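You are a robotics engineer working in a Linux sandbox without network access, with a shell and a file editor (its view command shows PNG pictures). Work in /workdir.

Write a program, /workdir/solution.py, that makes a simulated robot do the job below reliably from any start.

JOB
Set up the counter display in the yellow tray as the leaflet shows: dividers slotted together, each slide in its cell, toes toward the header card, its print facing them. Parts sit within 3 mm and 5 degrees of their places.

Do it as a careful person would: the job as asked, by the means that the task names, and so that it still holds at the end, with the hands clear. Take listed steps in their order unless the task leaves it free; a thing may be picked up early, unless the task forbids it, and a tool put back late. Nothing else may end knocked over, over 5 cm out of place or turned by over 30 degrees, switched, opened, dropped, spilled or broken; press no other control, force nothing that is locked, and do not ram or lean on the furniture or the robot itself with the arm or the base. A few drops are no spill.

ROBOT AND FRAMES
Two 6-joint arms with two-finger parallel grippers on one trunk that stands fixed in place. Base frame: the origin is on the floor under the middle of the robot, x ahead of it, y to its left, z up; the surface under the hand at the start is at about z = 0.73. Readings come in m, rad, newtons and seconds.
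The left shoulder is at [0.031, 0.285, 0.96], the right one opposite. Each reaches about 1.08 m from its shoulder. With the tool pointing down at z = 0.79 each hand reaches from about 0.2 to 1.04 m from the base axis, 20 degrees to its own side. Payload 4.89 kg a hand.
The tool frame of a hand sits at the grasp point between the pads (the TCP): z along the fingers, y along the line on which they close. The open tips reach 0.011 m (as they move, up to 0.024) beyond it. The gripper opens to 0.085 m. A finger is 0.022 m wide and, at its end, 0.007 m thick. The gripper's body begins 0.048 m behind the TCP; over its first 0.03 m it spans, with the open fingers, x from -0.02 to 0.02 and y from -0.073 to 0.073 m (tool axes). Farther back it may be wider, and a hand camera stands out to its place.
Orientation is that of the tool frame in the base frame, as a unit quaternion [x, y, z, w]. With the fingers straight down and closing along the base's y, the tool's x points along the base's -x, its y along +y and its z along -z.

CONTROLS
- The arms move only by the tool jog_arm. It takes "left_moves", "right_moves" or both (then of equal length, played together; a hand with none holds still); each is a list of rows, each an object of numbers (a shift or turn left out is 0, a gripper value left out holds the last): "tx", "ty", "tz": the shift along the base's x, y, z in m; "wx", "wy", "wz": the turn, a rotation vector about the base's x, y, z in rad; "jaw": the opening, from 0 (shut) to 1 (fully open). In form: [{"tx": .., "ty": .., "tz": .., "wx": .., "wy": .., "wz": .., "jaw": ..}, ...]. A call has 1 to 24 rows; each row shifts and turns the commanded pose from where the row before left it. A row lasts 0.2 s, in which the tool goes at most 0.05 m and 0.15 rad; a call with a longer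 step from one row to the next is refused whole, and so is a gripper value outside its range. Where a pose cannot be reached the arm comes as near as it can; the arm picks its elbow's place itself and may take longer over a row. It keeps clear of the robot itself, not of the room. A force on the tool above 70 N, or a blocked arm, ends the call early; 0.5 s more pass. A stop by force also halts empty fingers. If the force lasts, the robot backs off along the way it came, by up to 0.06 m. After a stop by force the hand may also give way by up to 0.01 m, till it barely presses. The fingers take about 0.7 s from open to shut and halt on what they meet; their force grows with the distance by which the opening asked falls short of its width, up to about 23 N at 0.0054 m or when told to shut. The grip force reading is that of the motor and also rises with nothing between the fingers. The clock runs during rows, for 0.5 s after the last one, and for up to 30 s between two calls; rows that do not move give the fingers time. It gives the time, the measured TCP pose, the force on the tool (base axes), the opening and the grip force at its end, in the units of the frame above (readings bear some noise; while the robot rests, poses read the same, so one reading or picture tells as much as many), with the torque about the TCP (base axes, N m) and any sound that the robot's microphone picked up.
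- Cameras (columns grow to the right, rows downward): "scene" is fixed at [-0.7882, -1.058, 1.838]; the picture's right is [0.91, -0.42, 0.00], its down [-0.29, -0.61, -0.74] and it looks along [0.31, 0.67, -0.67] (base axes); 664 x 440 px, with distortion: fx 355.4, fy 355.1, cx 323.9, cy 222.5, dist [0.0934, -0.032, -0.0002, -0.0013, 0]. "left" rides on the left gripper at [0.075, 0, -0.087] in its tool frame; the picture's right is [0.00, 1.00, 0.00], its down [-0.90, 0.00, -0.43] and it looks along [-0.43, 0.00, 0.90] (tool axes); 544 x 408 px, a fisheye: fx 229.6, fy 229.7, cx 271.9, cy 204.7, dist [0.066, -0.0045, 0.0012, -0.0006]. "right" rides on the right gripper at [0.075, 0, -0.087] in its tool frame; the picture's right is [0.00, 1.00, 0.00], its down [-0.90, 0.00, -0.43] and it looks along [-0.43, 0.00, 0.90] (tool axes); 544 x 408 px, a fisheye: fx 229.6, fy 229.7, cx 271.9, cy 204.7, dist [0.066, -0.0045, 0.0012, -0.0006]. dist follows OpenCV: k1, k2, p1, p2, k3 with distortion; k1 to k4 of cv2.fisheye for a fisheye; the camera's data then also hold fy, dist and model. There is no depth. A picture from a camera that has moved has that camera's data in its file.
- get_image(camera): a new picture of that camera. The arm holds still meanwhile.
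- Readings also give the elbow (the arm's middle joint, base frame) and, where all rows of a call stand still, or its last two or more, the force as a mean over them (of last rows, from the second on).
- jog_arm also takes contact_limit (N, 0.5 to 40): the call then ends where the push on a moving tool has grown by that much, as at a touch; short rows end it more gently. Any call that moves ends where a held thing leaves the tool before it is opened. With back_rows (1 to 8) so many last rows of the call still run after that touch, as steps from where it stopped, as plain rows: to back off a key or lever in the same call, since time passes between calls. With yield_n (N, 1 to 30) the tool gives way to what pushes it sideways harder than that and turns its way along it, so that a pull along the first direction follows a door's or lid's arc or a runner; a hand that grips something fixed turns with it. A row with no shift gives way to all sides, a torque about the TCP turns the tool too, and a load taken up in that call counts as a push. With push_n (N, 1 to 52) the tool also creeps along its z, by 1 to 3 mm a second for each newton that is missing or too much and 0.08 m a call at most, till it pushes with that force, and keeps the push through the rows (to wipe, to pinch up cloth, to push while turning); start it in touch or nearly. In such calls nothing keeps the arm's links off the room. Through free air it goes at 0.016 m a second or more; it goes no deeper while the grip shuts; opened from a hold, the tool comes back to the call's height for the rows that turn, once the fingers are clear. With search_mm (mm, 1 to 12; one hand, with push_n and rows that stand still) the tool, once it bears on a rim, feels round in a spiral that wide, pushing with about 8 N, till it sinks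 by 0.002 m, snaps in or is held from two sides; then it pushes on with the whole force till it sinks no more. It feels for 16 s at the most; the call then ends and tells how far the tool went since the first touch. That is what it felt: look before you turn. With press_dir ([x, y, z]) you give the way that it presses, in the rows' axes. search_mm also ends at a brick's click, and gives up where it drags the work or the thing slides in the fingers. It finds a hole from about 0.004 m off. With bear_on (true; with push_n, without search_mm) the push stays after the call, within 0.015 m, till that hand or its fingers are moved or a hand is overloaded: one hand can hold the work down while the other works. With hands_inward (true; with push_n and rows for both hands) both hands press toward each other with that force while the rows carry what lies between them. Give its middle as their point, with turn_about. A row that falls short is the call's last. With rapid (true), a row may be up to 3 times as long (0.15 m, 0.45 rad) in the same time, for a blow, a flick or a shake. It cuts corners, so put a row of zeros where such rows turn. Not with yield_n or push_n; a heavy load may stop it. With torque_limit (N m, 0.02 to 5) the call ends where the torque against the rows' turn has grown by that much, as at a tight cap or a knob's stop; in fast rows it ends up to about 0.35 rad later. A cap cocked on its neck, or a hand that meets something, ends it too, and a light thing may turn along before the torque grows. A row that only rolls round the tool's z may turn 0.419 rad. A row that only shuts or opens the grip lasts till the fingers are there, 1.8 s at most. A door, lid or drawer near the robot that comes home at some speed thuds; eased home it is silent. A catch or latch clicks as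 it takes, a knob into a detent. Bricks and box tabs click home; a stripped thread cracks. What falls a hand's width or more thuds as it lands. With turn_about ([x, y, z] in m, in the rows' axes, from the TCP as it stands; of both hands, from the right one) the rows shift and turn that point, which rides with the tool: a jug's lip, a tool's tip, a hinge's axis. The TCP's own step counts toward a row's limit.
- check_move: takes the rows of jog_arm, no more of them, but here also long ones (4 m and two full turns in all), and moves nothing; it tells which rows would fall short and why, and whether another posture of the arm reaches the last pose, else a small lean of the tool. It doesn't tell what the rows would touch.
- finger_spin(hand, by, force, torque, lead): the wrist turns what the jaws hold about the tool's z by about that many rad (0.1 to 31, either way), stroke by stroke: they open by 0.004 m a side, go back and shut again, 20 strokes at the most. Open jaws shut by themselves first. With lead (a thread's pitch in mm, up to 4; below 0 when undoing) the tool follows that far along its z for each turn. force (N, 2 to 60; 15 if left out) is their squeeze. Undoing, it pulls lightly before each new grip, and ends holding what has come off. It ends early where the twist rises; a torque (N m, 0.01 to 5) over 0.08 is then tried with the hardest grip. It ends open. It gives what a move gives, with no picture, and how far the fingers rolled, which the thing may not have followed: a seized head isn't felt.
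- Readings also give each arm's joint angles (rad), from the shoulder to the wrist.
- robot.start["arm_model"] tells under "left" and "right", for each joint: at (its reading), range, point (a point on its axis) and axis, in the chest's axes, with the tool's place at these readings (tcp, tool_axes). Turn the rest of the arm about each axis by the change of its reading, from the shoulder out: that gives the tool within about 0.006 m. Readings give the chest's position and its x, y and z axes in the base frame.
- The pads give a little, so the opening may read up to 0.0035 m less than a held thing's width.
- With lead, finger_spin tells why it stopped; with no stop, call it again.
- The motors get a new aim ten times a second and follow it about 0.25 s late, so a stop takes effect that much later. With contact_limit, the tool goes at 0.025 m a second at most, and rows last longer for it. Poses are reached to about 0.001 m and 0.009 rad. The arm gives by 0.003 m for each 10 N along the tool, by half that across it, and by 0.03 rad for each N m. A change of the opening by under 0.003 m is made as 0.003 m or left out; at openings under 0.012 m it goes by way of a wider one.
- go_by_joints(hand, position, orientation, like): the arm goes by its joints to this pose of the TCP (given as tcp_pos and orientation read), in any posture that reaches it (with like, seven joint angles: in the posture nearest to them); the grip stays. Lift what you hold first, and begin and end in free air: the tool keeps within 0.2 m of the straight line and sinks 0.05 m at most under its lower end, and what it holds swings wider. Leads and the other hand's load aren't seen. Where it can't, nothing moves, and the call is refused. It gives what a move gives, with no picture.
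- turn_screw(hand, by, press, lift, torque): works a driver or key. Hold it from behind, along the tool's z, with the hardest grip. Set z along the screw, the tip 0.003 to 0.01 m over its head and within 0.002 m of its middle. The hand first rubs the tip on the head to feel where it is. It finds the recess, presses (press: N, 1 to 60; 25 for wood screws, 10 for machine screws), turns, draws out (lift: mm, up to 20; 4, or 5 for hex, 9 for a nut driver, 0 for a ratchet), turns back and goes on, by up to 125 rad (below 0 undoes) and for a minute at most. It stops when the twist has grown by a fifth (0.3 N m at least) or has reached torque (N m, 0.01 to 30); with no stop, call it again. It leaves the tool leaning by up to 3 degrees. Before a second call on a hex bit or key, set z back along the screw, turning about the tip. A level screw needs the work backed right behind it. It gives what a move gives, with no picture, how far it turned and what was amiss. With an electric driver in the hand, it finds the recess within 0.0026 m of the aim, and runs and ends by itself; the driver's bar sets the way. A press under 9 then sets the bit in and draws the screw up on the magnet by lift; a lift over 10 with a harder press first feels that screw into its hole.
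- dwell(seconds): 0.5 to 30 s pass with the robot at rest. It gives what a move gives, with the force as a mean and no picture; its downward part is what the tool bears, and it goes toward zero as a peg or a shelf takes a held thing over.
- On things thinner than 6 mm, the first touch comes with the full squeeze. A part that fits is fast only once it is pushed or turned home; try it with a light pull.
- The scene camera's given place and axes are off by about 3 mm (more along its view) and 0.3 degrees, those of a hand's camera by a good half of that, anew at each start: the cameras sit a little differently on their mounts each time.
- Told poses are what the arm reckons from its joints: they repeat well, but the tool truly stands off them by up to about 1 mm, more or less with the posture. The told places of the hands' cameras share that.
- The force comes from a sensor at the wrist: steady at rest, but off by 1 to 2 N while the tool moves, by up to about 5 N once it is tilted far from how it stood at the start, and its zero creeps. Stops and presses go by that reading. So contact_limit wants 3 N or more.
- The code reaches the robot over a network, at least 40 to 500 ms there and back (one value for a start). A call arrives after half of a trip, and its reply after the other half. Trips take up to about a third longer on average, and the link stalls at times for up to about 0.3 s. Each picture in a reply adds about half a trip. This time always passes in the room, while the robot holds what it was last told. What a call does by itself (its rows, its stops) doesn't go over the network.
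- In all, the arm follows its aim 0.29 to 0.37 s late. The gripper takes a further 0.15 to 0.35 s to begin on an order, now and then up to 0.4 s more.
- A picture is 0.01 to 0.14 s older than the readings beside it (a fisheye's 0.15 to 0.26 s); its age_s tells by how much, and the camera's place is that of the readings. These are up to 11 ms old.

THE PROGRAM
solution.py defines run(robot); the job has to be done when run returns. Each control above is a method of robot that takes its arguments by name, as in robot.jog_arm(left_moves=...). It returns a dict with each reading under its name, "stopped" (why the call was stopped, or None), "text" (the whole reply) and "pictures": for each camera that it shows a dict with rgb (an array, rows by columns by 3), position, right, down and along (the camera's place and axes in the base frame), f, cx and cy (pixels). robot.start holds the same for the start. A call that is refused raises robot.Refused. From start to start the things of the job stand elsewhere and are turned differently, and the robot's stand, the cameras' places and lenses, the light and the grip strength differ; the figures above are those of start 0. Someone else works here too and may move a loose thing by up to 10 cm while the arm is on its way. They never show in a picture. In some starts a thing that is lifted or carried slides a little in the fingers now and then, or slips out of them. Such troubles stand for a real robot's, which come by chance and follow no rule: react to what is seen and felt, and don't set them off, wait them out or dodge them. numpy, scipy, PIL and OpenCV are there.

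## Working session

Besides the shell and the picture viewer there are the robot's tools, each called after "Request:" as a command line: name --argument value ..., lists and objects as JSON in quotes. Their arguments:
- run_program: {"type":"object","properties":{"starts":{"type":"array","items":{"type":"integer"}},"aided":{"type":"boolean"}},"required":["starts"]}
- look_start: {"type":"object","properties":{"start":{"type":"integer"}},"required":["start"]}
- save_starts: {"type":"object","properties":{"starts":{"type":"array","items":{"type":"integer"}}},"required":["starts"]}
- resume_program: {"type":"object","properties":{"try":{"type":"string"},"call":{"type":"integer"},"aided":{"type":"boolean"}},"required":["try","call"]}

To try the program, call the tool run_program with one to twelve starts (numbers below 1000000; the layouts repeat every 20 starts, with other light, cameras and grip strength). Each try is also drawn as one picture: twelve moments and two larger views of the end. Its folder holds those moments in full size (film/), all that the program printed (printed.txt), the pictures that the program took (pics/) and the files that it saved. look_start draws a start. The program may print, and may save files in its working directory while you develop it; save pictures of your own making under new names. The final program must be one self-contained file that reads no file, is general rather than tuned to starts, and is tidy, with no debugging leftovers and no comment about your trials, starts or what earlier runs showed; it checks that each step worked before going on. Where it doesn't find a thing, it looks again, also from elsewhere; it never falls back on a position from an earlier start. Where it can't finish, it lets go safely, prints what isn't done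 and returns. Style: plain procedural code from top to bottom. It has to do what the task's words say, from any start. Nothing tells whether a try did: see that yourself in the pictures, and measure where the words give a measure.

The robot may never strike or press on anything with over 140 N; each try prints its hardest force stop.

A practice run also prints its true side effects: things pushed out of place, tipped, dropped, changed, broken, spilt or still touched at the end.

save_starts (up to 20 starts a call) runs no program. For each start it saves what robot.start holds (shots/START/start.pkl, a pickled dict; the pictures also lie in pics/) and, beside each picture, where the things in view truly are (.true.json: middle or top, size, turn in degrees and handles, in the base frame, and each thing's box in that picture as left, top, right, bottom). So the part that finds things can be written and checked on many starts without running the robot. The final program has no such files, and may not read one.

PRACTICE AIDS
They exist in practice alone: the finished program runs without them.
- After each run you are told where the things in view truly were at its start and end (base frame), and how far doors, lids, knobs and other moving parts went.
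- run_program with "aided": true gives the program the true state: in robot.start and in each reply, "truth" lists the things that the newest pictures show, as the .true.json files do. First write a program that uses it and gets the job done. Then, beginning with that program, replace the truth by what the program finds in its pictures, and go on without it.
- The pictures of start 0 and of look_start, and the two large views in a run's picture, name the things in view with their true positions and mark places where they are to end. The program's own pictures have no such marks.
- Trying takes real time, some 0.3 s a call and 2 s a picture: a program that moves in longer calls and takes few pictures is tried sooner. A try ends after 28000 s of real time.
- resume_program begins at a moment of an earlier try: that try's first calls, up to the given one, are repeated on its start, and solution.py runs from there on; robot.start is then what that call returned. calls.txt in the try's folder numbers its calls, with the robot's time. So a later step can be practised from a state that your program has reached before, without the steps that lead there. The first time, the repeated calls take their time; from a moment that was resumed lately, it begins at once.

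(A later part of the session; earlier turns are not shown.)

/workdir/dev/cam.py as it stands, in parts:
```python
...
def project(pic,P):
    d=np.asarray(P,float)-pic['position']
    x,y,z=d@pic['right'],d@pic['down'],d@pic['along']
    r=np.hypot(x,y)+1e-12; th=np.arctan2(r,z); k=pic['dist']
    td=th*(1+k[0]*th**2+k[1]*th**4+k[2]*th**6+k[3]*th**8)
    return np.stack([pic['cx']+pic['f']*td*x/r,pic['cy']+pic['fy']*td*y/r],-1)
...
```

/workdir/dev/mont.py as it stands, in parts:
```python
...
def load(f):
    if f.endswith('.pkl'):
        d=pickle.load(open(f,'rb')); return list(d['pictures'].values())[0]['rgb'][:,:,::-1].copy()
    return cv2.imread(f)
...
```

```bash
mkdir -p /workdir/src; cd /workdir; cat > src/a_head.py <<'E'
"""Set up the counter display: four dividers, eight slides and the header card, in the leaflet's order."""
import cv2
import numpy as np
from scipy.optimize import least_squares
from scipy.spatial.transform import Rotation

# Lengths are in m and angles in degrees. A pose is a 4 x 4 matrix in the base frame.
TABLE = 0.73
X, Y, Z = np.eye(3)
CAMERA = np.array([0.075, 0.0, -0.087])     # a hand's camera in its tool frame
JAW_SPAN = 0.085

# Tray frame: on the table under the tray's middle, x toward the header slot.
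TRAY_X, TRAY_Y = 0.1535, 0.1395
WALL, LINER = 0.003, 0.004
FLOOR, RIM, BACK_RIM = 0.004, 0.040, 0.052
CROSS_X, SLOT_X = -0.002, 0.1485
CELL_X, CELL_Y = 0.146, 0.067               # pitch of the cells

# Card frames: in the middle of the lower edge, x along the card. The header's print faces -y.
CARD = 0.003
DIVIDER_HIGH, HEADER_HIGH = 0.034, 0.135
LENGTH = {"cross": 0.272, "long": 0.296, "header": 0.270}

# Stand frame: on the table under the stand's middle, x along its cards, y toward the header.
STAND_X, STAND_Y, STAND_BASE, STAND_PITCH = 0.110, 0.096, 0.008, 0.038


class Trouble(Exception):
    """A step that could not be done."""


# ---------------------------------------------------------------- poses

def pose(at=(0, 0, 0), yaw=0.0, pitch=0.0, roll=0.0):
    matrix = np.eye(4)
    matrix[:3, :3] = Rotation.from_euler("ZYX", [yaw, pitch, roll], degrees=True).as_matrix()
    matrix[:3, 3] = at
    return matrix


def step_pose(step):
    """The pose given by a shift and a rotation vector (rad)."""
    matrix = np.eye(4)
    matrix[:3, :3] = Rotation.from_rotvec(step[3:]).as_matrix()
    matrix[:3, 3] = step[:3]
    return matrix


def tool(at, yaw=0.0, lean=0.0):
    """A tool pose: fingers down, closing along y, camera toward -x; lean brings the wrist toward -x."""
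    return pose(at, yaw) @ pose(pitch=180 - lean)


def shifted(frame, by):
    return pose(by) @ frame


def inverse(frame):
    return np.linalg.inv(frame)


def placed(frame, points):
    return np.asarray(points, float) @ frame[:3, :3].T + frame[:3, 3]


def yaw_of(frame):
    return np.degrees(np.arctan2(frame[1, 0], frame[0, 0]))


def tilt_of(frame):
    return np.degrees(np.arccos(np.clip(frame[2, 2], -1, 1)))


def gap(one, other):
    """Distance and angle between two poses."""
    turn = Rotation.from_matrix(one[:3, :3].T @ other[:3, :3]).magnitude()
    return np.linalg.norm(one[:3, 3] - other[:3, 3]), np.degrees(turn)


def wrapped(angle):
    return (angle + 180) % 360 - 180

E
cat > src/b_vision.py <<'E'

# ---------------------------------------------------------------- pictures

def make_view(picture, mount):
    """A picture with its camera pose, a white balance and a mask of the pixels that show the room."""
    told = np.eye(4)
    told[:3, :3] = np.column_stack([picture["right"], picture["down"], picture["along"]])
    told[:3, :3] = Rotation.from_matrix(told[:3, :3]).as_matrix()
    told[:3, 3] = picture["position"]
    rgb = np.asarray(picture["rgb"], np.float32)
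    smooth = cv2.GaussianBlur(rgb, (0, 0), 1.0)
    high, low = smooth.max(2), smooth.min(2)
    bright = np.percentile(high, 90)
    grey = (high - low < 0.2 * high) & (high > 0.5 * bright) & (high < 250)
    white = np.median(smooth[grey], axis=0) if grey.sum() > 500 else np.ones(3, np.float32)
    dark = cv2.morphologyEx((high < 0.3 * bright).astype(np.uint8), cv2.MORPH_OPEN, np.ones((5, 5), np.uint8))
    return {"rgb": rgb * (white.mean() / white / bright).astype(np.float32), "told": told,
            "pose": told @ step_pose(mount), "clear": 1 - cv2.dilate(dark, np.ones((9, 9), np.uint8)),
            "focal": np.array([picture["f"], picture["fy"]]), "centre": np.array([picture["cx"], picture["cy"]]),
            "lens": np.asarray(picture["dist"], float)}


def project(view, points):
    local = (np.asarray(points, float) - view["pose"][:3, 3]) @ view["pose"][:3, :3]
    radius = np.hypot(local[..., 0], local[..., 1]) + 1e-12
    angle = np.arctan2(radius, local[..., 2])
    bent = angle * np.polyval(np.r_[view["lens"][::-1], 1.0], np.minimum(angle, 1.5) ** 2)
    return view["centre"] + view["focal"] * local[..., :2] * (bent / radius)[..., None]


def sample(image, pixels):
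    """The image's values at an array of pixels; 0 outside."""
    grid = np.asarray(pixels, np.float32).reshape(len(pixels), -1, 2)
    values = cv2.remap(image, grid, None, cv2.INTER_NEAREST if image.dtype == np.uint8 else cv2.INTER_LINEAR)
    return values.reshape(pixels.shape[:-1] + image.shape[2:])


def plan_view(view, frame, half_x, half_y, cell):
    """The picture as it falls on the xy plane of a frame (rows along x), its mask, and the points."""
    x, y = np.meshgrid(np.arange(-half_x, half_x + cell / 2, cell), np.arange(-half_y, half_y + cell / 2, cell),
                       indexing="ij")
    points = placed(frame, np.stack([x, y, np.zeros_like(x)], -1))
    pixels = project(view, points)
    return sample(view["rgb"], pixels), sample(view["clear"], pixels) > 0, points


def hue_and_saturation(rgb):
    hsv = cv2.cvtColor(cv2.GaussianBlur(rgb, (0, 0), 0.8), cv2.COLOR_RGB2HSV)
    return hsv[..., 0], hsv[..., 1]


def blobs(mask, least):
    """The connected parts of a mask that have at least so many cells, largest first."""
    count, labels, stats, _ = cv2.connectedComponentsWithStats(mask.astype(np.uint8))
    order = sorted(range(1, count), key=lambda k: -stats[k, cv2.CC_STAT_AREA])
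    return [labels == k for k in order if stats[k, cv2.CC_STAT_AREA] >= least]


# ---------------------------------------------------------------- fitting models to edges
# A model is an array of edge points; each has its place, the edge's direction, the direction
# toward its brighter side, and the mix of red, green and blue in which that side is brighter.

def edge(start, end, toward, mix, spacing=0.006):
    start, end = np.array(start, float), np.array(end, float)
    length = np.linalg.norm(end - start)
    count = max(1, int(length / spacing))
    return np.array([[start + (end - start) * (k + 0.5) / count, (end - start) / length, toward, mix]
                     for k in range(count)], float)


def find_edges(view, frame, model, reach):
    """Searches across each model edge. Gives the pixel found, the normal there, its contrast, and
    whether the place is in sight at all."""
    points = placed(frame, model[:, 0])
    pixels = project(view, points)
    along = project(view, points + 1e-3 * model[:, 1] @ frame[:3, :3].T) - pixels
    along /= np.linalg.norm(along, axis=1, keepdims=True) + 1e-12
    across = along[:, ::-1] * [1, -1]
    toward = project(view, points + 1e-3 * model[:, 2] @ frame[:3, :3].T) - pixels
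    across *= np.sign(np.sum(across * toward, axis=1, keepdims=True))
    offsets = np.arange(-reach - 1.5, reach + 1.51, 0.25)
    grid = (pixels[:, None, None] + offsets[:, None, None] * across[:, None, None]
            + np.arange(-2, 3)[:, None] * along[:, None, None])
    profile = np.einsum("nsac,nc->ns", sample(view["rgb"], grid), model[:, 3]) / 5
    rise, middle = profile[:, 6:] - profile[:, :-6], offsets[3:-3]
    peak = np.zeros(rise.shape, bool)
    peak[:, 3:-3] = (rise[:, 3:-3] >= rise[:, 2:-4]) & (rise[:, 3:-3] > rise[:, 4:-2])
    best = np.clip(np.argmax(np.where(peak, rise, 0) / (1 + (middle / reach) ** 2), axis=1), 3, len(middle) - 4)
    rows = np.arange(len(model))
    before, top, after = rise[rows, best - 3], rise[rows, best], rise[rows, best + 3]
    offset = middle[best] + np.clip(0.375 * (after - before) / np.maximum(2 * top - before - after, 1e-6), -0.4, 0.4)
    found = pixels + offset[:, None] * across
    in_sight = sample(view["clear"], pixels[:, None] + np.array([-2.0, 2.0])[:, None] * across[:, None]).all(axis=1)
    return found, across, np.where(peak[rows, best] & in_sight, top, 0), in_sight


def fit(arrange, spread, reaches):
    """Finds the parameters (zero at first, with this spread) for which the models lie on the pictures' edges.
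    arrange(parameters) lists (view, frame, model). Also gives the share of visible edge points that agree."""
    spread = np.asarray(spread, float)
    scaled = np.zeros(len(spread))
    share = 0.0
    for reach in reaches:
        scene = arrange(scaled * spread)
        models = [model(view, frame) if callable(model) else model for view, frame, model in scene]
        finds = [find_edges(view, frame, model, reach) for (view, frame, _), model in zip(scene, models)]
        contrast = np.concatenate([found[2] for found in finds])
        weight = np.clip((contrast - 0.015) / 0.06, 0, 1)
        scale = max(0.35, reach / 5)

        def misses(values):
            return np.concatenate([np.sum((project(view, placed(frame, model[:, 0])) - found[0]) * found[1], axis=1)
                                   for (view, frame, _), model, found in zip(arrange(values * spread), models, finds)])

        def cost(values):
            miss = misses(values) / scale
            return np.r_[weight * np.sign(miss) * np.sqrt(np.log1p(miss ** 2)), values]

        scaled = least_squares(cost, scaled, max_nfev=25, xtol=1e-5, ftol=1e-5).x
        in_sight = sum(found[3].sum() for found in finds)
        share = np.sum((np.abs(misses(scaled)) < 1.0) & (contrast > 0.025)) / max(in_sight, 30)
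    return scaled * spread, share


def fit_pose(views, frame, model, spread, reaches=(6, 4, 2, 2)):
    """Fits one model. The spread holds its shifts (m) and turns (degrees) in its own frame; 0 fixes one."""
    spread = np.r_[spread[:3], np.radians(spread[3:])]
    free = np.eye(6)[spread > 0]
    values, share = fit(lambda v: [(view, frame @ step_pose(v @ free), model) for view in views],
                        spread[spread > 0], reaches)
    return frame @ step_pose(values @ free), share


def flat(shift, turn):
    """The spread of a thing that lies on a level surface."""
    return np.array([shift, shift, 0, 0, 0, turn])


# ---------------------------------------------------------------- the tray

def tray_model():
    yellow, light = (0.5, 0.5, -1), (0.5, 0.5, 0)
    inner_y, inner_front, inner_back = TRAY_Y - WALL - LINER, WALL + LINER - TRAY_X, TRAY_X - WALL - 2 * LINER
    edges = []
    for side in (1, -1):
        edges.append(edge((-0.148, side * TRAY_Y, RIM), (0.135, side * TRAY_Y, RIM), -side * Y, yellow))
        for a, b in ((-0.142, -0.012), (0.008, 0.138)):
            edges.append(edge((a, side * inner_y, RIM), (b, side * inner_y, RIM), side * Y, light))
        for a, b in ((0.01 * side, 0.058 * side), (0.076 * side, 0.128 * side)):
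            edges.append(edge((inner_front, a, RIM), (inner_front, b, RIM), -X, light))
            edges.append(edge((inner_back, a, RIM), (inner_back, b, RIM), X, light))
    edges.append(edge((-TRAY_X, -0.134, RIM), (-TRAY_X, 0.134, RIM), X, yellow))
    edges.append(edge((TRAY_X, -0.134, BACK_RIM), (TRAY_X, 0.134, BACK_RIM), -X, yellow))
    edges.append(edge((TRAY_X - WALL, -0.134, BACK_RIM), (TRAY_X - WALL, 0.134, BACK_RIM), X, light))
    return np.concatenate(edges)


def search_tray(view):
    """The tray's pose from a picture that shows all or most of it, or None."""
    cell = 0.003
    rgb, clear, points = plan_view(view, pose((0.7, 0.0, TABLE + RIM)), 0.45, 0.6, cell)
    hue, saturation = hue_and_saturation(rgb)
    yellow = ((hue > 39) & (hue < 68) & (saturation > 0.3) & clear).astype(np.uint8)
    yellow = cv2.morphologyEx(yellow, cv2.MORPH_CLOSE, np.ones((7, 7), np.uint8))
    for blob in blobs(yellow, 0.02 / cell ** 2)[:1]:
        middle, _, angle = cv2.minAreaRect(points[blob][:, :2].astype(np.float32))
        guesses = [pose((*middle, TABLE), angle + turn) for turn in (0, 90, 180, 270)]
        fits = [fit_pose([view], guess, tray_model(), flat(0.02, 5), (14, 8, 4, 2)) for guess in guesses]
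        frame, share = max(fits, key=lambda found: found[1])
        if share > 0.55:
            return frame
    return None


def fit_mount(views, tray):
    """How a camera really sits on its hand, from pictures of the tray taken with the hand turned about."""
    model = tray_model()

    def arrange(values):
        frame = tray @ pose((values[0], values[1], 0), values[2])
        return [(dict(view, pose=view["told"] @ step_pose(values[3:])), frame, model) for view in views]

    values, share = fit(arrange, [0.01, 0.01, 3] + [0.002] * 3 + [0.003] * 3, (8, 4, 2, 2))
    return values[3:], arrange(values)[0][1], share

E
cat > dev/off.py <<'E'
import sys,glob,json,pickle,os,numpy as np,cv2
exec(''.join(open(f).read() for f in sorted(glob.glob('/workdir/src/*.py'))))
def lp(f):
    if f.endswith('.pkl'): return list(pickle.load(open(f,'rb'))['pictures'].values())[0]
    d=json.load(open(f[:-4]+'.json')); d['rgb']=cv2.imread(f)[:,:,::-1].copy(); return d
def V(f,m=np.zeros(6)): return make_view(lp(f),np.array(m))
def shot(s,h): return make_view(pickle.load(open(f'/workdir/shots/{s}/start.pkl','rb'))['pictures'][h],np.zeros(6))
def truth(s):
    T={}
    for c in ('scene','left','right'):
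        for t in json.load(open(f'/workdir/shots/{s%20}/pics/000_{c}.true.json'))['things']:
            T[(t['name'],tuple(t['centre']))]=t
    return list(T.values())
def u8(rgb): return np.ascontiguousarray(np.clip(rgb*225,0,255).astype(np.uint8))
def save(f,im): cv2.imwrite(f,np.ascontiguousarray((im if im.dtype==np.uint8 else u8(im))[:,:,::-1]))
def ps(f): 
    e=Rotation.from_matrix(f[:3,:3]).as_euler('ZYX',degrees=True)
    return '[%.1f %.1f %.1f] y%.2f p%.2f r%.2f'%(*(f[:3,3]*1000),*e)
def overlay(view,items,sc=3,reach=2):
    im=cv2.resize(u8(view['rgb']),None,fx=sc,fy=sc,interpolation=cv2.INTER_CUBIC)
    for frame,model in items:
        if callable(model): model=model(view,frame)
        q,n,c,s=find_edges(view,frame,model,reach); p=project(view,placed(frame,model[:,0]))
        ok=(np.abs(np.sum((p-q)*n,1))<1)&(c>0.025)
        for a,o,ss in zip(p,ok,s):
            if np.abs(a).max()<2000: cv2.circle(im,tuple(int(round(((x+0.5)*sc-0.5)*16)) for x in a),18,(0,160,0) if o else (255,0,0) if ss else (0,0,255),-1,cv2.LINE_AA,4)
    return im
def tile(ims,cols):
    H=max(i.shape[0] for i in ims); W=max(i.shape[1] for i in ims)
    ims=[np.pad(i if i.dtype==np.uint8 else u8(i),((0,H-i.shape[0]),(0,W-i.shape[1]),(0,0))) for i in ims]
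    while len(ims)%cols: ims.append(np.zeros_like(ims[0]))
    return np.vstack([np.hstack(ims[i:i+cols]) for i in range(0,len(ims),cols)])
np.set_printoptions(precision=4,suppress=True,linewidth=170)
E
cat > /tmp/t.py <<'E'
exec(open('/workdir/dev/off.py').read())
import time
R='/workdir/runs/004_start0/'
vs=[V(R+'tray%02d.pkl'%k) for k in range(5)]
t=time.time()
for v in vs: print(ps(search_tray(v)))
print(time.time()-t)
tr=search_tray(vs[0]); m,tr,sh=fit_mount(vs[:4],tr); print(m*1000,ps(tr),sh,time.time()-t)
vs=[V(R+'tray%02d.pkl'%k,m) for k in range(15)]
for v in vs:
    f,s=fit_pose([v],tr,tray_model(),flat(0.003,1)); print(ps(f),round(s,2))
# per-edge residual in mm
M=tray_model(); keys={}
for v in vs[:4]:
    q,n,c,s=find_edges(v,tr,M,2); P=placed(tr,M[:,0]); p=project(v,P); sc=np.sum((project(v,P+1e-3*M[:,2]@tr[:3,:3].T)-p)*n,1)
    r=np.sum((q-p)*n,1)/sc
    K={}
    for e,rr,cc in zip(M,r,c):
        k=('x',round(e[0,0]*1000,1)) if abs(e[2,0]) else ('y',round(e[0,1]*1000,1))
        if cc>0.04: K.setdefault(k,[]).append(rr)
    print({k:round(float(np.median(x)),2) for k,x in sorted(K.items())})
for s in range(20):
    f=search_tray(shot(s,'left')); T=truth(s)[0]; print(s,ps(f) if f is not None else None,T['centre'],T['yaw']+90)
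E
python3 /tmp/t.py | sed 's/np.float64//g'
```

```text
[581.5 33.7 730.0] y2.56 p0.00 r0.00
[578.0 35.3 730.0] y2.44 p0.00 r0.00
[578.0 34.3 730.0] y2.56 p0.00 r0.00Traceback (most recent call last):
  File "/tmp/t.py", line 6, in <module>
    for v in vs: print(ps(search_tray(v)))
                       ~~^^^^^^^^^^^^^^^^
  File "<string>", line 17, in ps
TypeError: 'NoneType' object is not subscriptable
```

```bash
cd /workdir; ls -la . src dev runs; cat src/a_head.py
```

```text
.:
total 40
drwxr-xr-x  8 agent agent 4096 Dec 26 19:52 .
drwxr-xr-x 22 root  root  4096 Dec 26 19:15 ..
drwxr-xr-x  2 agent agent 4096 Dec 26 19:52 dev
drwxr-xr-x  2 agent agent 4096 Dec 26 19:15 pics
drwxr-xr-x  7 agent agent 4096 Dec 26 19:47 runs
drwxr-xr-x 22 agent agent 4096 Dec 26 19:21 shots
-rw-r--r--  1 agent agent 2606 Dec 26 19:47 solution.py
drwxr-xr-x  2 agent agent 4096 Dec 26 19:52 src
drwxr-xr-x  3 agent agent 4096 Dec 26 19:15 start0
-rw-r--r--  1 agent agent  580 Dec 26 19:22 tab.py

dev:
total 44
drwxr-xr-x 2 agent agent 4096 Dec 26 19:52 .
drwxr-xr-x 8 agent agent 4096 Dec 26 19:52 ..
-rw-r--r-- 1 agent agent 2169 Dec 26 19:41 base.py
-rw-r--r-- 1 agent agent 1701 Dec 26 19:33 cam.py
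-rw-r--r-- 1 agent agent 1519 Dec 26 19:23 e1.py
-rw-r--r-- 1 agent agent 1903 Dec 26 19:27 e2.py
-rw-r--r-- 1 agent agent 3686 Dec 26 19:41 e3.py
-rw-r--r-- 1 agent agent  437 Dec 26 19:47 e4.py
-rw-r--r-- 1 agent agent  761 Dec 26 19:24 mont.py
-rw-r--r-- 1 agent agent 2016 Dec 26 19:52 off.py
-rw-r--r-- 1 agent agent 1890 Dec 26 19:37 reach.py

runs:
total 28
drwxr-xr-x 7 agent agent 4096 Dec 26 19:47 .
drwxr-xr-x 8 agent agent 4096 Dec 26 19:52 ..
drwxr-xr-x 3 agent agent 4096 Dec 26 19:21 002_start1
drwxr-xr-x 4 agent agent 4096 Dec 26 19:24 003_start0
drwxr-xr-x 4 agent agent 4096 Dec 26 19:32 004_start0
drwxr-xr-x 4 agent agent 4096 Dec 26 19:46 005_start0
drwxr-xr-x 3 agent agent 4096 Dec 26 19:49 006_start0

src:
total 24
drwxr-xr-x 2 agent agent 4096 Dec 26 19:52 .
drwxr-xr-x 8 agent agent 4096 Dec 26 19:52 ..
-rw-r--r-- 1 agent agent 2511 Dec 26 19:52 a_head.py
-rw-r--r-- 1 agent agent 9872 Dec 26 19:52 b_vision.py
"""Set up the counter display: four dividers, eight slides and the header card, in the leaflet's order."""
import cv2
import numpy as np
from scipy.optimize import least_squares
from scipy.spatial.transform import Rotation

# Lengths are in m and angles in degrees. A pose is a 4 x 4 matrix in the base frame.
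TABLE = 0.73
X, Y, Z = np.eye(3)
CAMERA = np.array([0.075, 0.0, -0.087])     # a hand's camera in its tool frame
JAW_SPAN = 0.085

# Tray frame: on the table under the tray's middle, x toward the header slot.
TRAY_X, TRAY_Y = 0.1535, 0.1395
WALL, LINER = 0.003, 0.004
FLOOR, RIM, BACK_RIM = 0.004, 0.040, 0.052
CROSS_X, SLOT_X = -0.002, 0.1485
CELL_X, CELL_Y = 0.146, 0.067               # pitch of the cells

# Card frames: in the middle of the lower edge, x along the card. The header's print faces -y.
CARD = 0.003
DIVIDER_HIGH, HEADER_HIGH = 0.034, 0.135
LENGTH = {"cross": 0.272, "long": 0.296, "header": 0.270}

# Stand frame: on the table under the stand's middle, x along its cards, y toward the header.
STAND_X, STAND_Y, STAND_BASE, STAND_PITCH = 0.110, 0.096, 0.008, 0.038


class Trouble(Exception):
    """A step that could not be done."""


# ---------------------------------------------------------------- poses

def pose(at=(0, 0, 0), yaw=0.0, pitch=0.0, roll=0.0):
    matrix = np.eye(4)
    matrix[:3, :3] = Rotation.from_euler("ZYX", [yaw, pitch, roll], degrees=True).as_matrix()
    matrix[:3, 3] = at
    return matrix


def step_pose(step):
    """The pose given by a shift and a rotation vector (rad)."""
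    matrix = np.eye(4)
    matrix[:3, :3] = Rotation.from_rotvec(step[3:]).as_matrix()
    matrix[:3, 3] = step[:3]
    return matrix


def tool(at, yaw=0.0, lean=0.0):
    """A tool pose: fingers down, closing along y, camera toward -x; lean brings the wrist toward -x."""
    return pose(at, yaw) @ pose(pitch=180 - lean)


def shifted(frame, by):
    return pose(by) @ frame


def inverse(frame):
    return np.linalg.inv(frame)


def placed(frame, points):
    return np.asarray(points, float) @ frame[:3, :3].T + frame[:3, 3]


def yaw_of(frame):
    return np.degrees(np.arctan2(frame[1, 0], frame[0, 0]))


def tilt_of(frame):
    return np.degrees(np.arccos(np.clip(frame[2, 2], -1, 1)))


def gap(one, other):
    """Distance and angle between two poses."""
    turn = Rotation.from_matrix(one[:3, :3].T @ other[:3, :3]).magnitude()
    return np.linalg.norm(one[:3, 3] - other[:3, 3]), np.degrees(turn)


def wrapped(angle):
    return (angle + 180) % 360 - 180
```

```bash
cd /workdir; cat src/b_vision.py; echo ------; cat dev/off.py; echo -----; cat dev/base.py; echo ----; cat /tmp/t.py; echo ---; cat dev/reach.py
```

```text
# ---------------------------------------------------------------- pictures

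def make_view(picture, mount):
    """A picture with its camera pose, a white balance and a mask of the pixels that show the room."""
    told = np.eye(4)
    told[:3, :3] = np.column_stack([picture["right"], picture["down"], picture["along"]])
    told[:3, :3] = Rotation.from_matrix(told[:3, :3]).as_matrix()
    told[:3, 3] = picture["position"]
    rgb = np.asarray(picture["rgb"], np.float32)
    smooth = cv2.GaussianBlur(rgb, (0, 0), 1.0)
    high, low = smooth.max(2), smooth.min(2)
    bright = np.percentile(high, 90)
    grey = (high - low < 0.2 * high) & (high > 0.5 * bright) & (high < 250)
    white = np.median(smooth[grey], axis=0) if grey.sum() > 500 else np.ones(3, np.float32)
    dark = cv2.morphologyEx((high < 0.3 * bright).astype(np.uint8), cv2.MORPH_OPEN, np.ones((5, 5), np.uint8))
    return {"rgb": rgb * (white.mean() / white / bright).astype(np.float32), "told": told,
            "pose": told @ step_pose(mount), "clear": 1 - cv2.dilate(dark, np.ones((9, 9), np.uint8)),
            "focal": np.array([picture["f"], picture["fy"]]), "centre": np.array([picture["cx"], picture["cy"]]),
            "lens": np.asarray(picture["dist"], float)}


def project(view, points):
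    local = (np.asarray(points, float) - view["pose"][:3, 3]) @ view["pose"][:3, :3]
    radius = np.hypot(local[..., 0], local[..., 1]) + 1e-12
    angle = np.arctan2(radius, local[..., 2])
    bent = angle * np.polyval(np.r_[view["lens"][::-1], 1.0], np.minimum(angle, 1.5) ** 2)
    return view["centre"] + view["focal"] * local[..., :2] * (bent / radius)[..., None]


def sample(image, pixels):
    """The image's values at an array of pixels; 0 outside."""
    grid = np.asarray(pixels, np.float32).reshape(len(pixels), -1, 2)
    values = cv2.remap(image, grid, None, cv2.INTER_NEAREST if image.dtype == np.uint8 else cv2.INTER_LINEAR)
    return values.reshape(pixels.shape[:-1] + image.shape[2:])


def plan_view(view, frame, half_x, half_y, cell):
    """The picture as it falls on the xy plane of a frame (rows along x), its mask, and the points."""
    x, y = np.meshgrid(np.arange(-half_x, half_x + cell / 2, cell), np.arange(-half_y, half_y + cell / 2, cell),
                       indexing="ij")
    points = placed(frame, np.stack([x, y, np.zeros_like(x)], -1))
    pixels = project(view, points)
    return sample(view["rgb"], pixels), sample(view["clear"], pixels) > 0, points


def hue_and_saturation(rgb):
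    hsv = cv2.cvtColor(cv2.GaussianBlur(rgb, (0, 0), 0.8), cv2.COLOR_RGB2HSV)
    return hsv[..., 0], hsv[..., 1]


def blobs(mask, least):
    """The connected parts of a mask that have at least so many cells, largest first."""
    count, labels, stats, _ = cv2.connectedComponentsWithStats(mask.astype(np.uint8))
    order = sorted(range(1, count), key=lambda k: -stats[k, cv2.CC_STAT_AREA])
    return [labels == k for k in order if stats[k, cv2.CC_STAT_AREA] >= least]


# ---------------------------------------------------------------- fitting models to edges
# A model is an array of edge points; each has its place, the edge's direction, the direction
# toward its brighter side, and the mix of red, green and blue in which that side is brighter.

def edge(start, end, toward, mix, spacing=0.006):
    start, end = np.array(start, float), np.array(end, float)
    length = np.linalg.norm(end - start)
    count = max(1, int(length / spacing))
    return np.array([[start + (end - start) * (k + 0.5) / count, (end - start) / length, toward, mix]
                     for k in range(count)], float)


def find_edges(view, frame, model, reach):
    """Searches across each model edge. Gives the pixel found, the normal there, its contrast, and
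    whether the place is in sight at all."""
    points = placed(frame, model[:, 0])
    pixels = project(view, points)
    along = project(view, points + 1e-3 * model[:, 1] @ frame[:3, :3].T) - pixels
    along /= np.linalg.norm(along, axis=1, keepdims=True) + 1e-12
    across = along[:, ::-1] * [1, -1]
    toward = project(view, points + 1e-3 * model[:, 2] @ frame[:3, :3].T) - pixels
    across *= np.sign(np.sum(across * toward, axis=1, keepdims=True))
    offsets = np.arange(-reach - 1.5, reach + 1.51, 0.25)
    grid = (pixels[:, None, None] + offsets[:, None, None] * across[:, None, None]
            + np.arange(-2, 3)[:, None] * along[:, None, None])
    profile = np.einsum("nsac,nc->ns", sample(view["rgb"], grid), model[:, 3]) / 5
    rise, middle = profile[:, 6:] - profile[:, :-6], offsets[3:-3]
    peak = np.zeros(rise.shape, bool)
    peak[:, 3:-3] = (rise[:, 3:-3] >= rise[:, 2:-4]) & (rise[:, 3:-3] > rise[:, 4:-2])
    best = np.clip(np.argmax(np.where(peak, rise, 0) / (1 + (middle / reach) ** 2), axis=1), 3, len(middle) - 4)
    rows = np.arange(len(model))
    before, top, after = rise[rows, best - 3], rise[rows, best], rise[rows, best + 3]
    offset = middle[best] + np.clip(0.375 * (after - before) / np.maximum(2 * top - before - after, 1e-6), -0.4, 0.4)
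    found = pixels + offset[:, None] * across
    in_sight = sample(view["clear"], pixels[:, None] + np.array([-2.0, 2.0])[:, None] * across[:, None]).all(axis=1)
    return found, across, np.where(peak[rows, best] & in_sight, top, 0), in_sight


def fit(arrange, spread, reaches):
    """Finds the parameters (zero at first, with this spread) for which the models lie on the pictures' edges.
    arrange(parameters) lists (view, frame, model). Also gives the share of visible edge points that agree."""
    spread = np.asarray(spread, float)
    scaled = np.zeros(len(spread))
    share = 0.0
    for reach in reaches:
        scene = arrange(scaled * spread)
        models = [model(view, frame) if callable(model) else model for view, frame, model in scene]
        finds = [find_edges(view, frame, model, reach) for (view, frame, _), model in zip(scene, models)]
        contrast = np.concatenate([found[2] for found in finds])
        weight = np.clip((contrast - 0.015) / 0.06, 0, 1)
        scale = max(0.35, reach / 5)

        def misses(values):
            return np.concatenate([np.sum((project(view, placed(frame, model[:, 0])) - found[0]) * found[1], axis=1)
                                   for (view, frame, _), model, found in zip(arrange(values * spread), models, finds)])

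        def cost(values):
            miss = misses(values) / scale
            return np.r_[weight * np.sign(miss) * np.sqrt(np.log1p(miss ** 2)), values]

        scaled = least_squares(cost, scaled, max_nfev=25, xtol=1e-5, ftol=1e-5).x
        in_sight = sum(found[3].sum() for found in finds)
        share = np.sum((np.abs(misses(scaled)) < 1.0) & (contrast > 0.025)) / max(in_sight, 30)
    return scaled * spread, share


def fit_pose(views, frame, model, spread, reaches=(6, 4, 2, 2)):
    """Fits one model. The spread holds its shifts (m) and turns (degrees) in its own frame; 0 fixes one."""
    spread = np.r_[spread[:3], np.radians(spread[3:])]
    free = np.eye(6)[spread > 0]
    values, share = fit(lambda v: [(view, frame @ step_pose(v @ free), model) for view in views],
                        spread[spread > 0], reaches)
    return frame @ step_pose(values @ free), share


def flat(shift, turn):
    """The spread of a thing that lies on a level surface."""
    return np.array([shift, shift, 0, 0, 0, turn])


# ---------------------------------------------------------------- the tray

def tray_model():
    yellow, light = (0.5, 0.5, -1), (0.5, 0.5, 0)
    inner_y, inner_front, inner_back = TRAY_Y - WALL - LINER, WALL + LINER - TRAY_X, TRAY_X - WALL - 2 * LINER
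    edges = []
    for side in (1, -1):
        edges.append(edge((-0.148, side * TRAY_Y, RIM), (0.135, side * TRAY_Y, RIM), -side * Y, yellow))
        for a, b in ((-0.142, -0.012), (0.008, 0.138)):
            edges.append(edge((a, side * inner_y, RIM), (b, side * inner_y, RIM), side * Y, light))
        for a, b in ((0.01 * side, 0.058 * side), (0.076 * side, 0.128 * side)):
            edges.append(edge((inner_front, a, RIM), (inner_front, b, RIM), -X, light))
            edges.append(edge((inner_back, a, RIM), (inner_back, b, RIM), X, light))
    edges.append(edge((-TRAY_X, -0.134, RIM), (-TRAY_X, 0.134, RIM), X, yellow))
    edges.append(edge((TRAY_X, -0.134, BACK_RIM), (TRAY_X, 0.134, BACK_RIM), -X, yellow))
    edges.append(edge((TRAY_X - WALL, -0.134, BACK_RIM), (TRAY_X - WALL, 0.134, BACK_RIM), X, light))
    return np.concatenate(edges)


def search_tray(view):
    """The tray's pose from a picture that shows all or most of it, or None."""
    cell = 0.003
    rgb, clear, points = plan_view(view, pose((0.7, 0.0, TABLE + RIM)), 0.45, 0.6, cell)
    hue, saturation = hue_and_saturation(rgb)
    yellow = ((hue > 39) & (hue < 68) & (saturation > 0.3) & clear).astype(np.uint8)
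    yellow = cv2.morphologyEx(yellow, cv2.MORPH_CLOSE, np.ones((7, 7), np.uint8))
    for blob in blobs(yellow, 0.02 / cell ** 2)[:1]:
        middle, _, angle = cv2.minAreaRect(points[blob][:, :2].astype(np.float32))
        guesses = [pose((*middle, TABLE), angle + turn) for turn in (0, 90, 180, 270)]
        fits = [fit_pose([view], guess, tray_model(), flat(0.02, 5), (14, 8, 4, 2)) for guess in guesses]
        frame, share = max(fits, key=lambda found: found[1])
        if share > 0.55:
            return frame
    return None


def fit_mount(views, tray):
    """How a camera really sits on its hand, from pictures of the tray taken with the hand turned about."""
    model = tray_model()

    def arrange(values):
        frame = tray @ pose((values[0], values[1], 0), values[2])
        return [(dict(view, pose=view["told"] @ step_pose(values[3:])), frame, model) for view in views]

    values, share = fit(arrange, [0.01, 0.01, 3] + [0.002] * 3 + [0.003] * 3, (8, 4, 2, 2))
    return values[3:], arrange(values)[0][1], share

------
import sys,glob,json,pickle,os,numpy as np,cv2
exec(''.join(open(f).read() for f in sorted(glob.glob('/workdir/src/*.py'))))
def lp(f):
    if f.endswith('.pkl'): return list(pickle.load(open(f,'rb'))['pictures'].values())[0]
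    d=json.load(open(f[:-4]+'.json')); d['rgb']=cv2.imread(f)[:,:,::-1].copy(); return d
def V(f,m=np.zeros(6)): return make_view(lp(f),np.array(m))
def shot(s,h): return make_view(pickle.load(open(f'/workdir/shots/{s}/start.pkl','rb'))['pictures'][h],np.zeros(6))
def truth(s):
    T={}
    for c in ('scene','left','right'):
        for t in json.load(open(f'/workdir/shots/{s%20}/pics/000_{c}.true.json'))['things']:
            T[(t['name'],tuple(t['centre']))]=t
    return list(T.values())
def u8(rgb): return np.ascontiguousarray(np.clip(rgb*225,0,255).astype(np.uint8))
def save(f,im): cv2.imwrite(f,np.ascontiguousarray((im if im.dtype==np.uint8 else u8(im))[:,:,::-1]))
def ps(f): 
    e=Rotation.from_matrix(f[:3,:3]).as_euler('ZYX',degrees=True)
    return '[%.1f %.1f %.1f] y%.2f p%.2f r%.2f'%(*(f[:3,3]*1000),*e)
def overlay(view,items,sc=3,reach=2):
    im=cv2.resize(u8(view['rgb']),None,fx=sc,fy=sc,interpolation=cv2.INTER_CUBIC)
    for frame,model in items:
        if callable(model): model=model(view,frame)
        q,n,c,s=find_edges(view,frame,model,reach); p=project(view,placed(frame,model[:,0]))
        ok=(np.abs(np.sum((p-q)*n,1))<1)&(c>0.025)
        for a,o,ss in zip(p,ok,s):
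            if np.abs(a).max()<2000: cv2.circle(im,tuple(int(round(((x+0.5)*sc-0.5)*16)) for x in a),18,(0,160,0) if o else (255,0,0) if ss else (0,0,255),-1,cv2.LINE_AA,4)
    return im
def tile(ims,cols):
    H=max(i.shape[0] for i in ims); W=max(i.shape[1] for i in ims)
    ims=[np.pad(i if i.dtype==np.uint8 else u8(i),((0,H-i.shape[0]),(0,W-i.shape[1]),(0,0))) for i in ims]
    while len(ims)%cols: ims.append(np.zeros_like(ims[0]))
    return np.vstack([np.hstack(ims[i:i+cols]) for i in range(0,len(ims),cols)])
np.set_printoptions(precision=4,suppress=True,linewidth=170)
-----
import numpy as np, cv2, pickle
from scipy.spatial.transform import Rotation as Rot
ST={}; CMD={}
DOWN=np.array([[-1.,0,0],[0,1,0],[0,0,-1]])
def Rz(a): return Rot.from_euler('z',a,degrees=True).as_matrix()
def Ry(a): return Rot.from_euler('y',a,degrees=True).as_matrix()
def Rx(a): return Rot.from_euler('x',a,degrees=True).as_matrix()
def ori(yaw=0,pitch=0,roll=0): return Rz(yaw)@Ry(-pitch)@Rx(roll)@DOWN
def upd(r):
    for k,v in r.items():
        if k not in('pictures',): ST[k]=v
    for h in('left','right'):
        if h not in CMD: CMD[h]=pose(h)
    return r
def pose(h): return np.array(ST[h+'_tcp_pos']),Rot.from_quat(ST[h+'_orientation']).as_matrix()
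def rows_to(h,p,R,jaw=None,step=0.045,astep=0.14):
    p0,R0=CMD[h]
    d=np.array(p)-p0; w=Rot.from_matrix(R@R0.T).as_rotvec()
    n=max(1,int(np.ceil(max(np.linalg.norm(d)/step,np.linalg.norm(w)/astep))))
    r=dict(zip(('tx','ty','tz','wx','wy','wz'),[float(x) for x in np.r_[d,w]/n]))
    if jaw is not None: r['jaw']=jaw
    return [dict(r) for _ in range(n)]
def go(robot,h,p,R,jaw=None,step=0.045,tag='',**kw):
    rows=rows_to(h,p,R,jaw,step); CMD[h]=(np.array(p,float),R)
    while rows:
        r=upd(robot.jog_arm(**{h+'_moves':rows[:24]},**kw)); rows=rows[24:]
        if r['stopped']: print('STOP',r['stopped']); CMD[h]=pose(h); break
    p1,R1=pose(h)
    print(tag,h,'t',ST['time'],'at',p1,'err',np.round((p1-p)*1000,1),'rot',np.round(np.degrees(Rot.from_matrix(R1@R.T).as_rotvec()),2),'F',ST[h+'_contact_force'],'T',ST[h+'_torque'],'w',ST[h+'_grip_width'],ST[h+'_finger_force'])
    return r
def rel(robot,h,d,**kw): return go(robot,h,CMD[h][0]+d,CMD[h][1],**kw)
def jaw(robot,h,w): return rel(robot,h,np.zeros(3),jaw=w/0.085,tag='jaw')
CAM=np.array([0.075,0,-0.087])
def cam_at(robot,h,c,R,**kw):
    return go(robot,h,np.array(c)-R@CAM,R,**kw)
def snap(robot,h,name):
    r=upd(robot.get_image(camera=h))
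    pickle.dump({k:v for k,v in r.items()},open(name+'.pkl','wb'))
    return r['pictures'][h]
def thing(name,k=0): return [t for t in ST['truth'] if t['name']==name][k]
def show(name): print([(t['name'],t['centre'],t['yaw'],t['tilt']) for t in ST['truth'] if name in t['name']])
----
exec(open('/workdir/dev/off.py').read())
import time
R='/workdir/runs/004_start0/'
vs=[V(R+'tray%02d.pkl'%k) for k in range(5)]
t=time.time()
for v in vs: print(ps(search_tray(v)))
print(time.time()-t)
tr=search_tray(vs[0]); m,tr,sh=fit_mount(vs[:4],tr); print(m*1000,ps(tr),sh,time.time()-t)
vs=[V(R+'tray%02d.pkl'%k,m) for k in range(15)]
for v in vs:
    f,s=fit_pose([v],tr,tray_model(),flat(0.003,1)); print(ps(f),round(s,2))
# per-edge residual in mm
M=tray_model(); keys={}
for v in vs[:4]:
    q,n,c,s=find_edges(v,tr,M,2); P=placed(tr,M[:,0]); p=project(v,P); sc=np.sum((project(v,P+1e-3*M[:,2]@tr[:3,:3].T)-p)*n,1)
    r=np.sum((q-p)*n,1)/sc
    K={}
    for e,rr,cc in zip(M,r,c):
        k=('x',round(e[0,0]*1000,1)) if abs(e[2,0]) else ('y',round(e[0,1]*1000,1))
        if cc>0.04: K.setdefault(k,[]).append(rr)
    print({k:round(float(np.median(x)),2) for k,x in sorted(K.items())})
for s in range(20):
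    f=search_tray(shot(s,'left')); T=truth(s)[0]; print(s,ps(f) if f is not None else None,T['centre'],T['yaw']+90)
---
import sys,json,pickle; sys.path.insert(0,'dev')
from base import *
def slack(h,p,R):
    s=1 if h=='left' else -1
    b=np.array([0.06,0.42*s,0.96]); w=np.array(p)-0.242*R[:,2]-b
    phi=np.arctan2(w[1],w[0])+s*np.arcsin(0.127/np.hypot(*w[:2]))
    n=np.array([-np.sin(phi),np.cos(phi),0]); rad=np.array([np.cos(phi),np.sin(phi),0])
    a=np.cross(R[:,2],n); a/=np.linalg.norm(a)
    w1=w-0.1*a
    return 0.817-np.hypot(w1@rad,w1[2]), np.degrees(np.arctan2(a@R[:,1],-a@R[:,0]))
def truth(s):
    T={}
    for c in ('scene','left','right'):
        for t in json.load(open(f'/workdir/shots/{s}/pics/000_{c}.true.json'))['things']:
            T[(t['name'],tuple(t['centre']))]=t
    return list(T.values())
if __name__=='__main__':
    d=pickle.load(open('shots/0/start.pkl','rb'))
    for h in('left','right'):
        m=d['arm_model'][h]; P=np.array(m['point']); A=np.array(m['axis'])
        print(np.linalg.norm(np.cross(P[3]-P[1],A[1])),np.linalg.norm(np.cross(P[4]-P[3],A[1])),(P[6]-P[0])@A[1],(P[6]-P[5])@A[5],(np.array(m['tcp'])-P[5])@A[6], slack(h,d[h+'_tcp_pos'],Rot.from_quat(d[h+'_orientation']).as_matrix()),np.degrees(m['at'][6]),0.817-np.linalg.norm(np.cross(P[4]-P[1],A[1])))
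    for s in range(20):
        T=truth(s); t=T[0]; c=np.array(t['centre']); y=(t['yaw']+180)%180-90; c[2]=0.73
        H=[slack('left',c+Rz(y)@[0.1485,off,0.135],ori(y-90,p))[0] for off,p in((0,0),(0.0,30),(0.05,30),(0.09,35),(0.05,45))]
        cells=[[slack(h,c+Rz(y)@[0.085,yy,0.045],ori(y-90,0))[0] for yy in (0.1,0.0335,-0.0335,-0.1)] for h in('left','right')]
        sl=min(slack('right',np.array(k['centre'])+Rz(k['yaw']+90)@[0.014,0,0.02],ori(90))[0] for k in T if 'slide' in k['name'])
        print(s,c[:2],y,'hdr',np.round(np.array(H)*1000),'cells',np.round(np.array(cells)*1000).tolist(),'slide',round(sl*1000),'div',round(1000*slack('left',c+Rz(y)@[-0.025,-0.067,0.05],ori(y))[0]))
```

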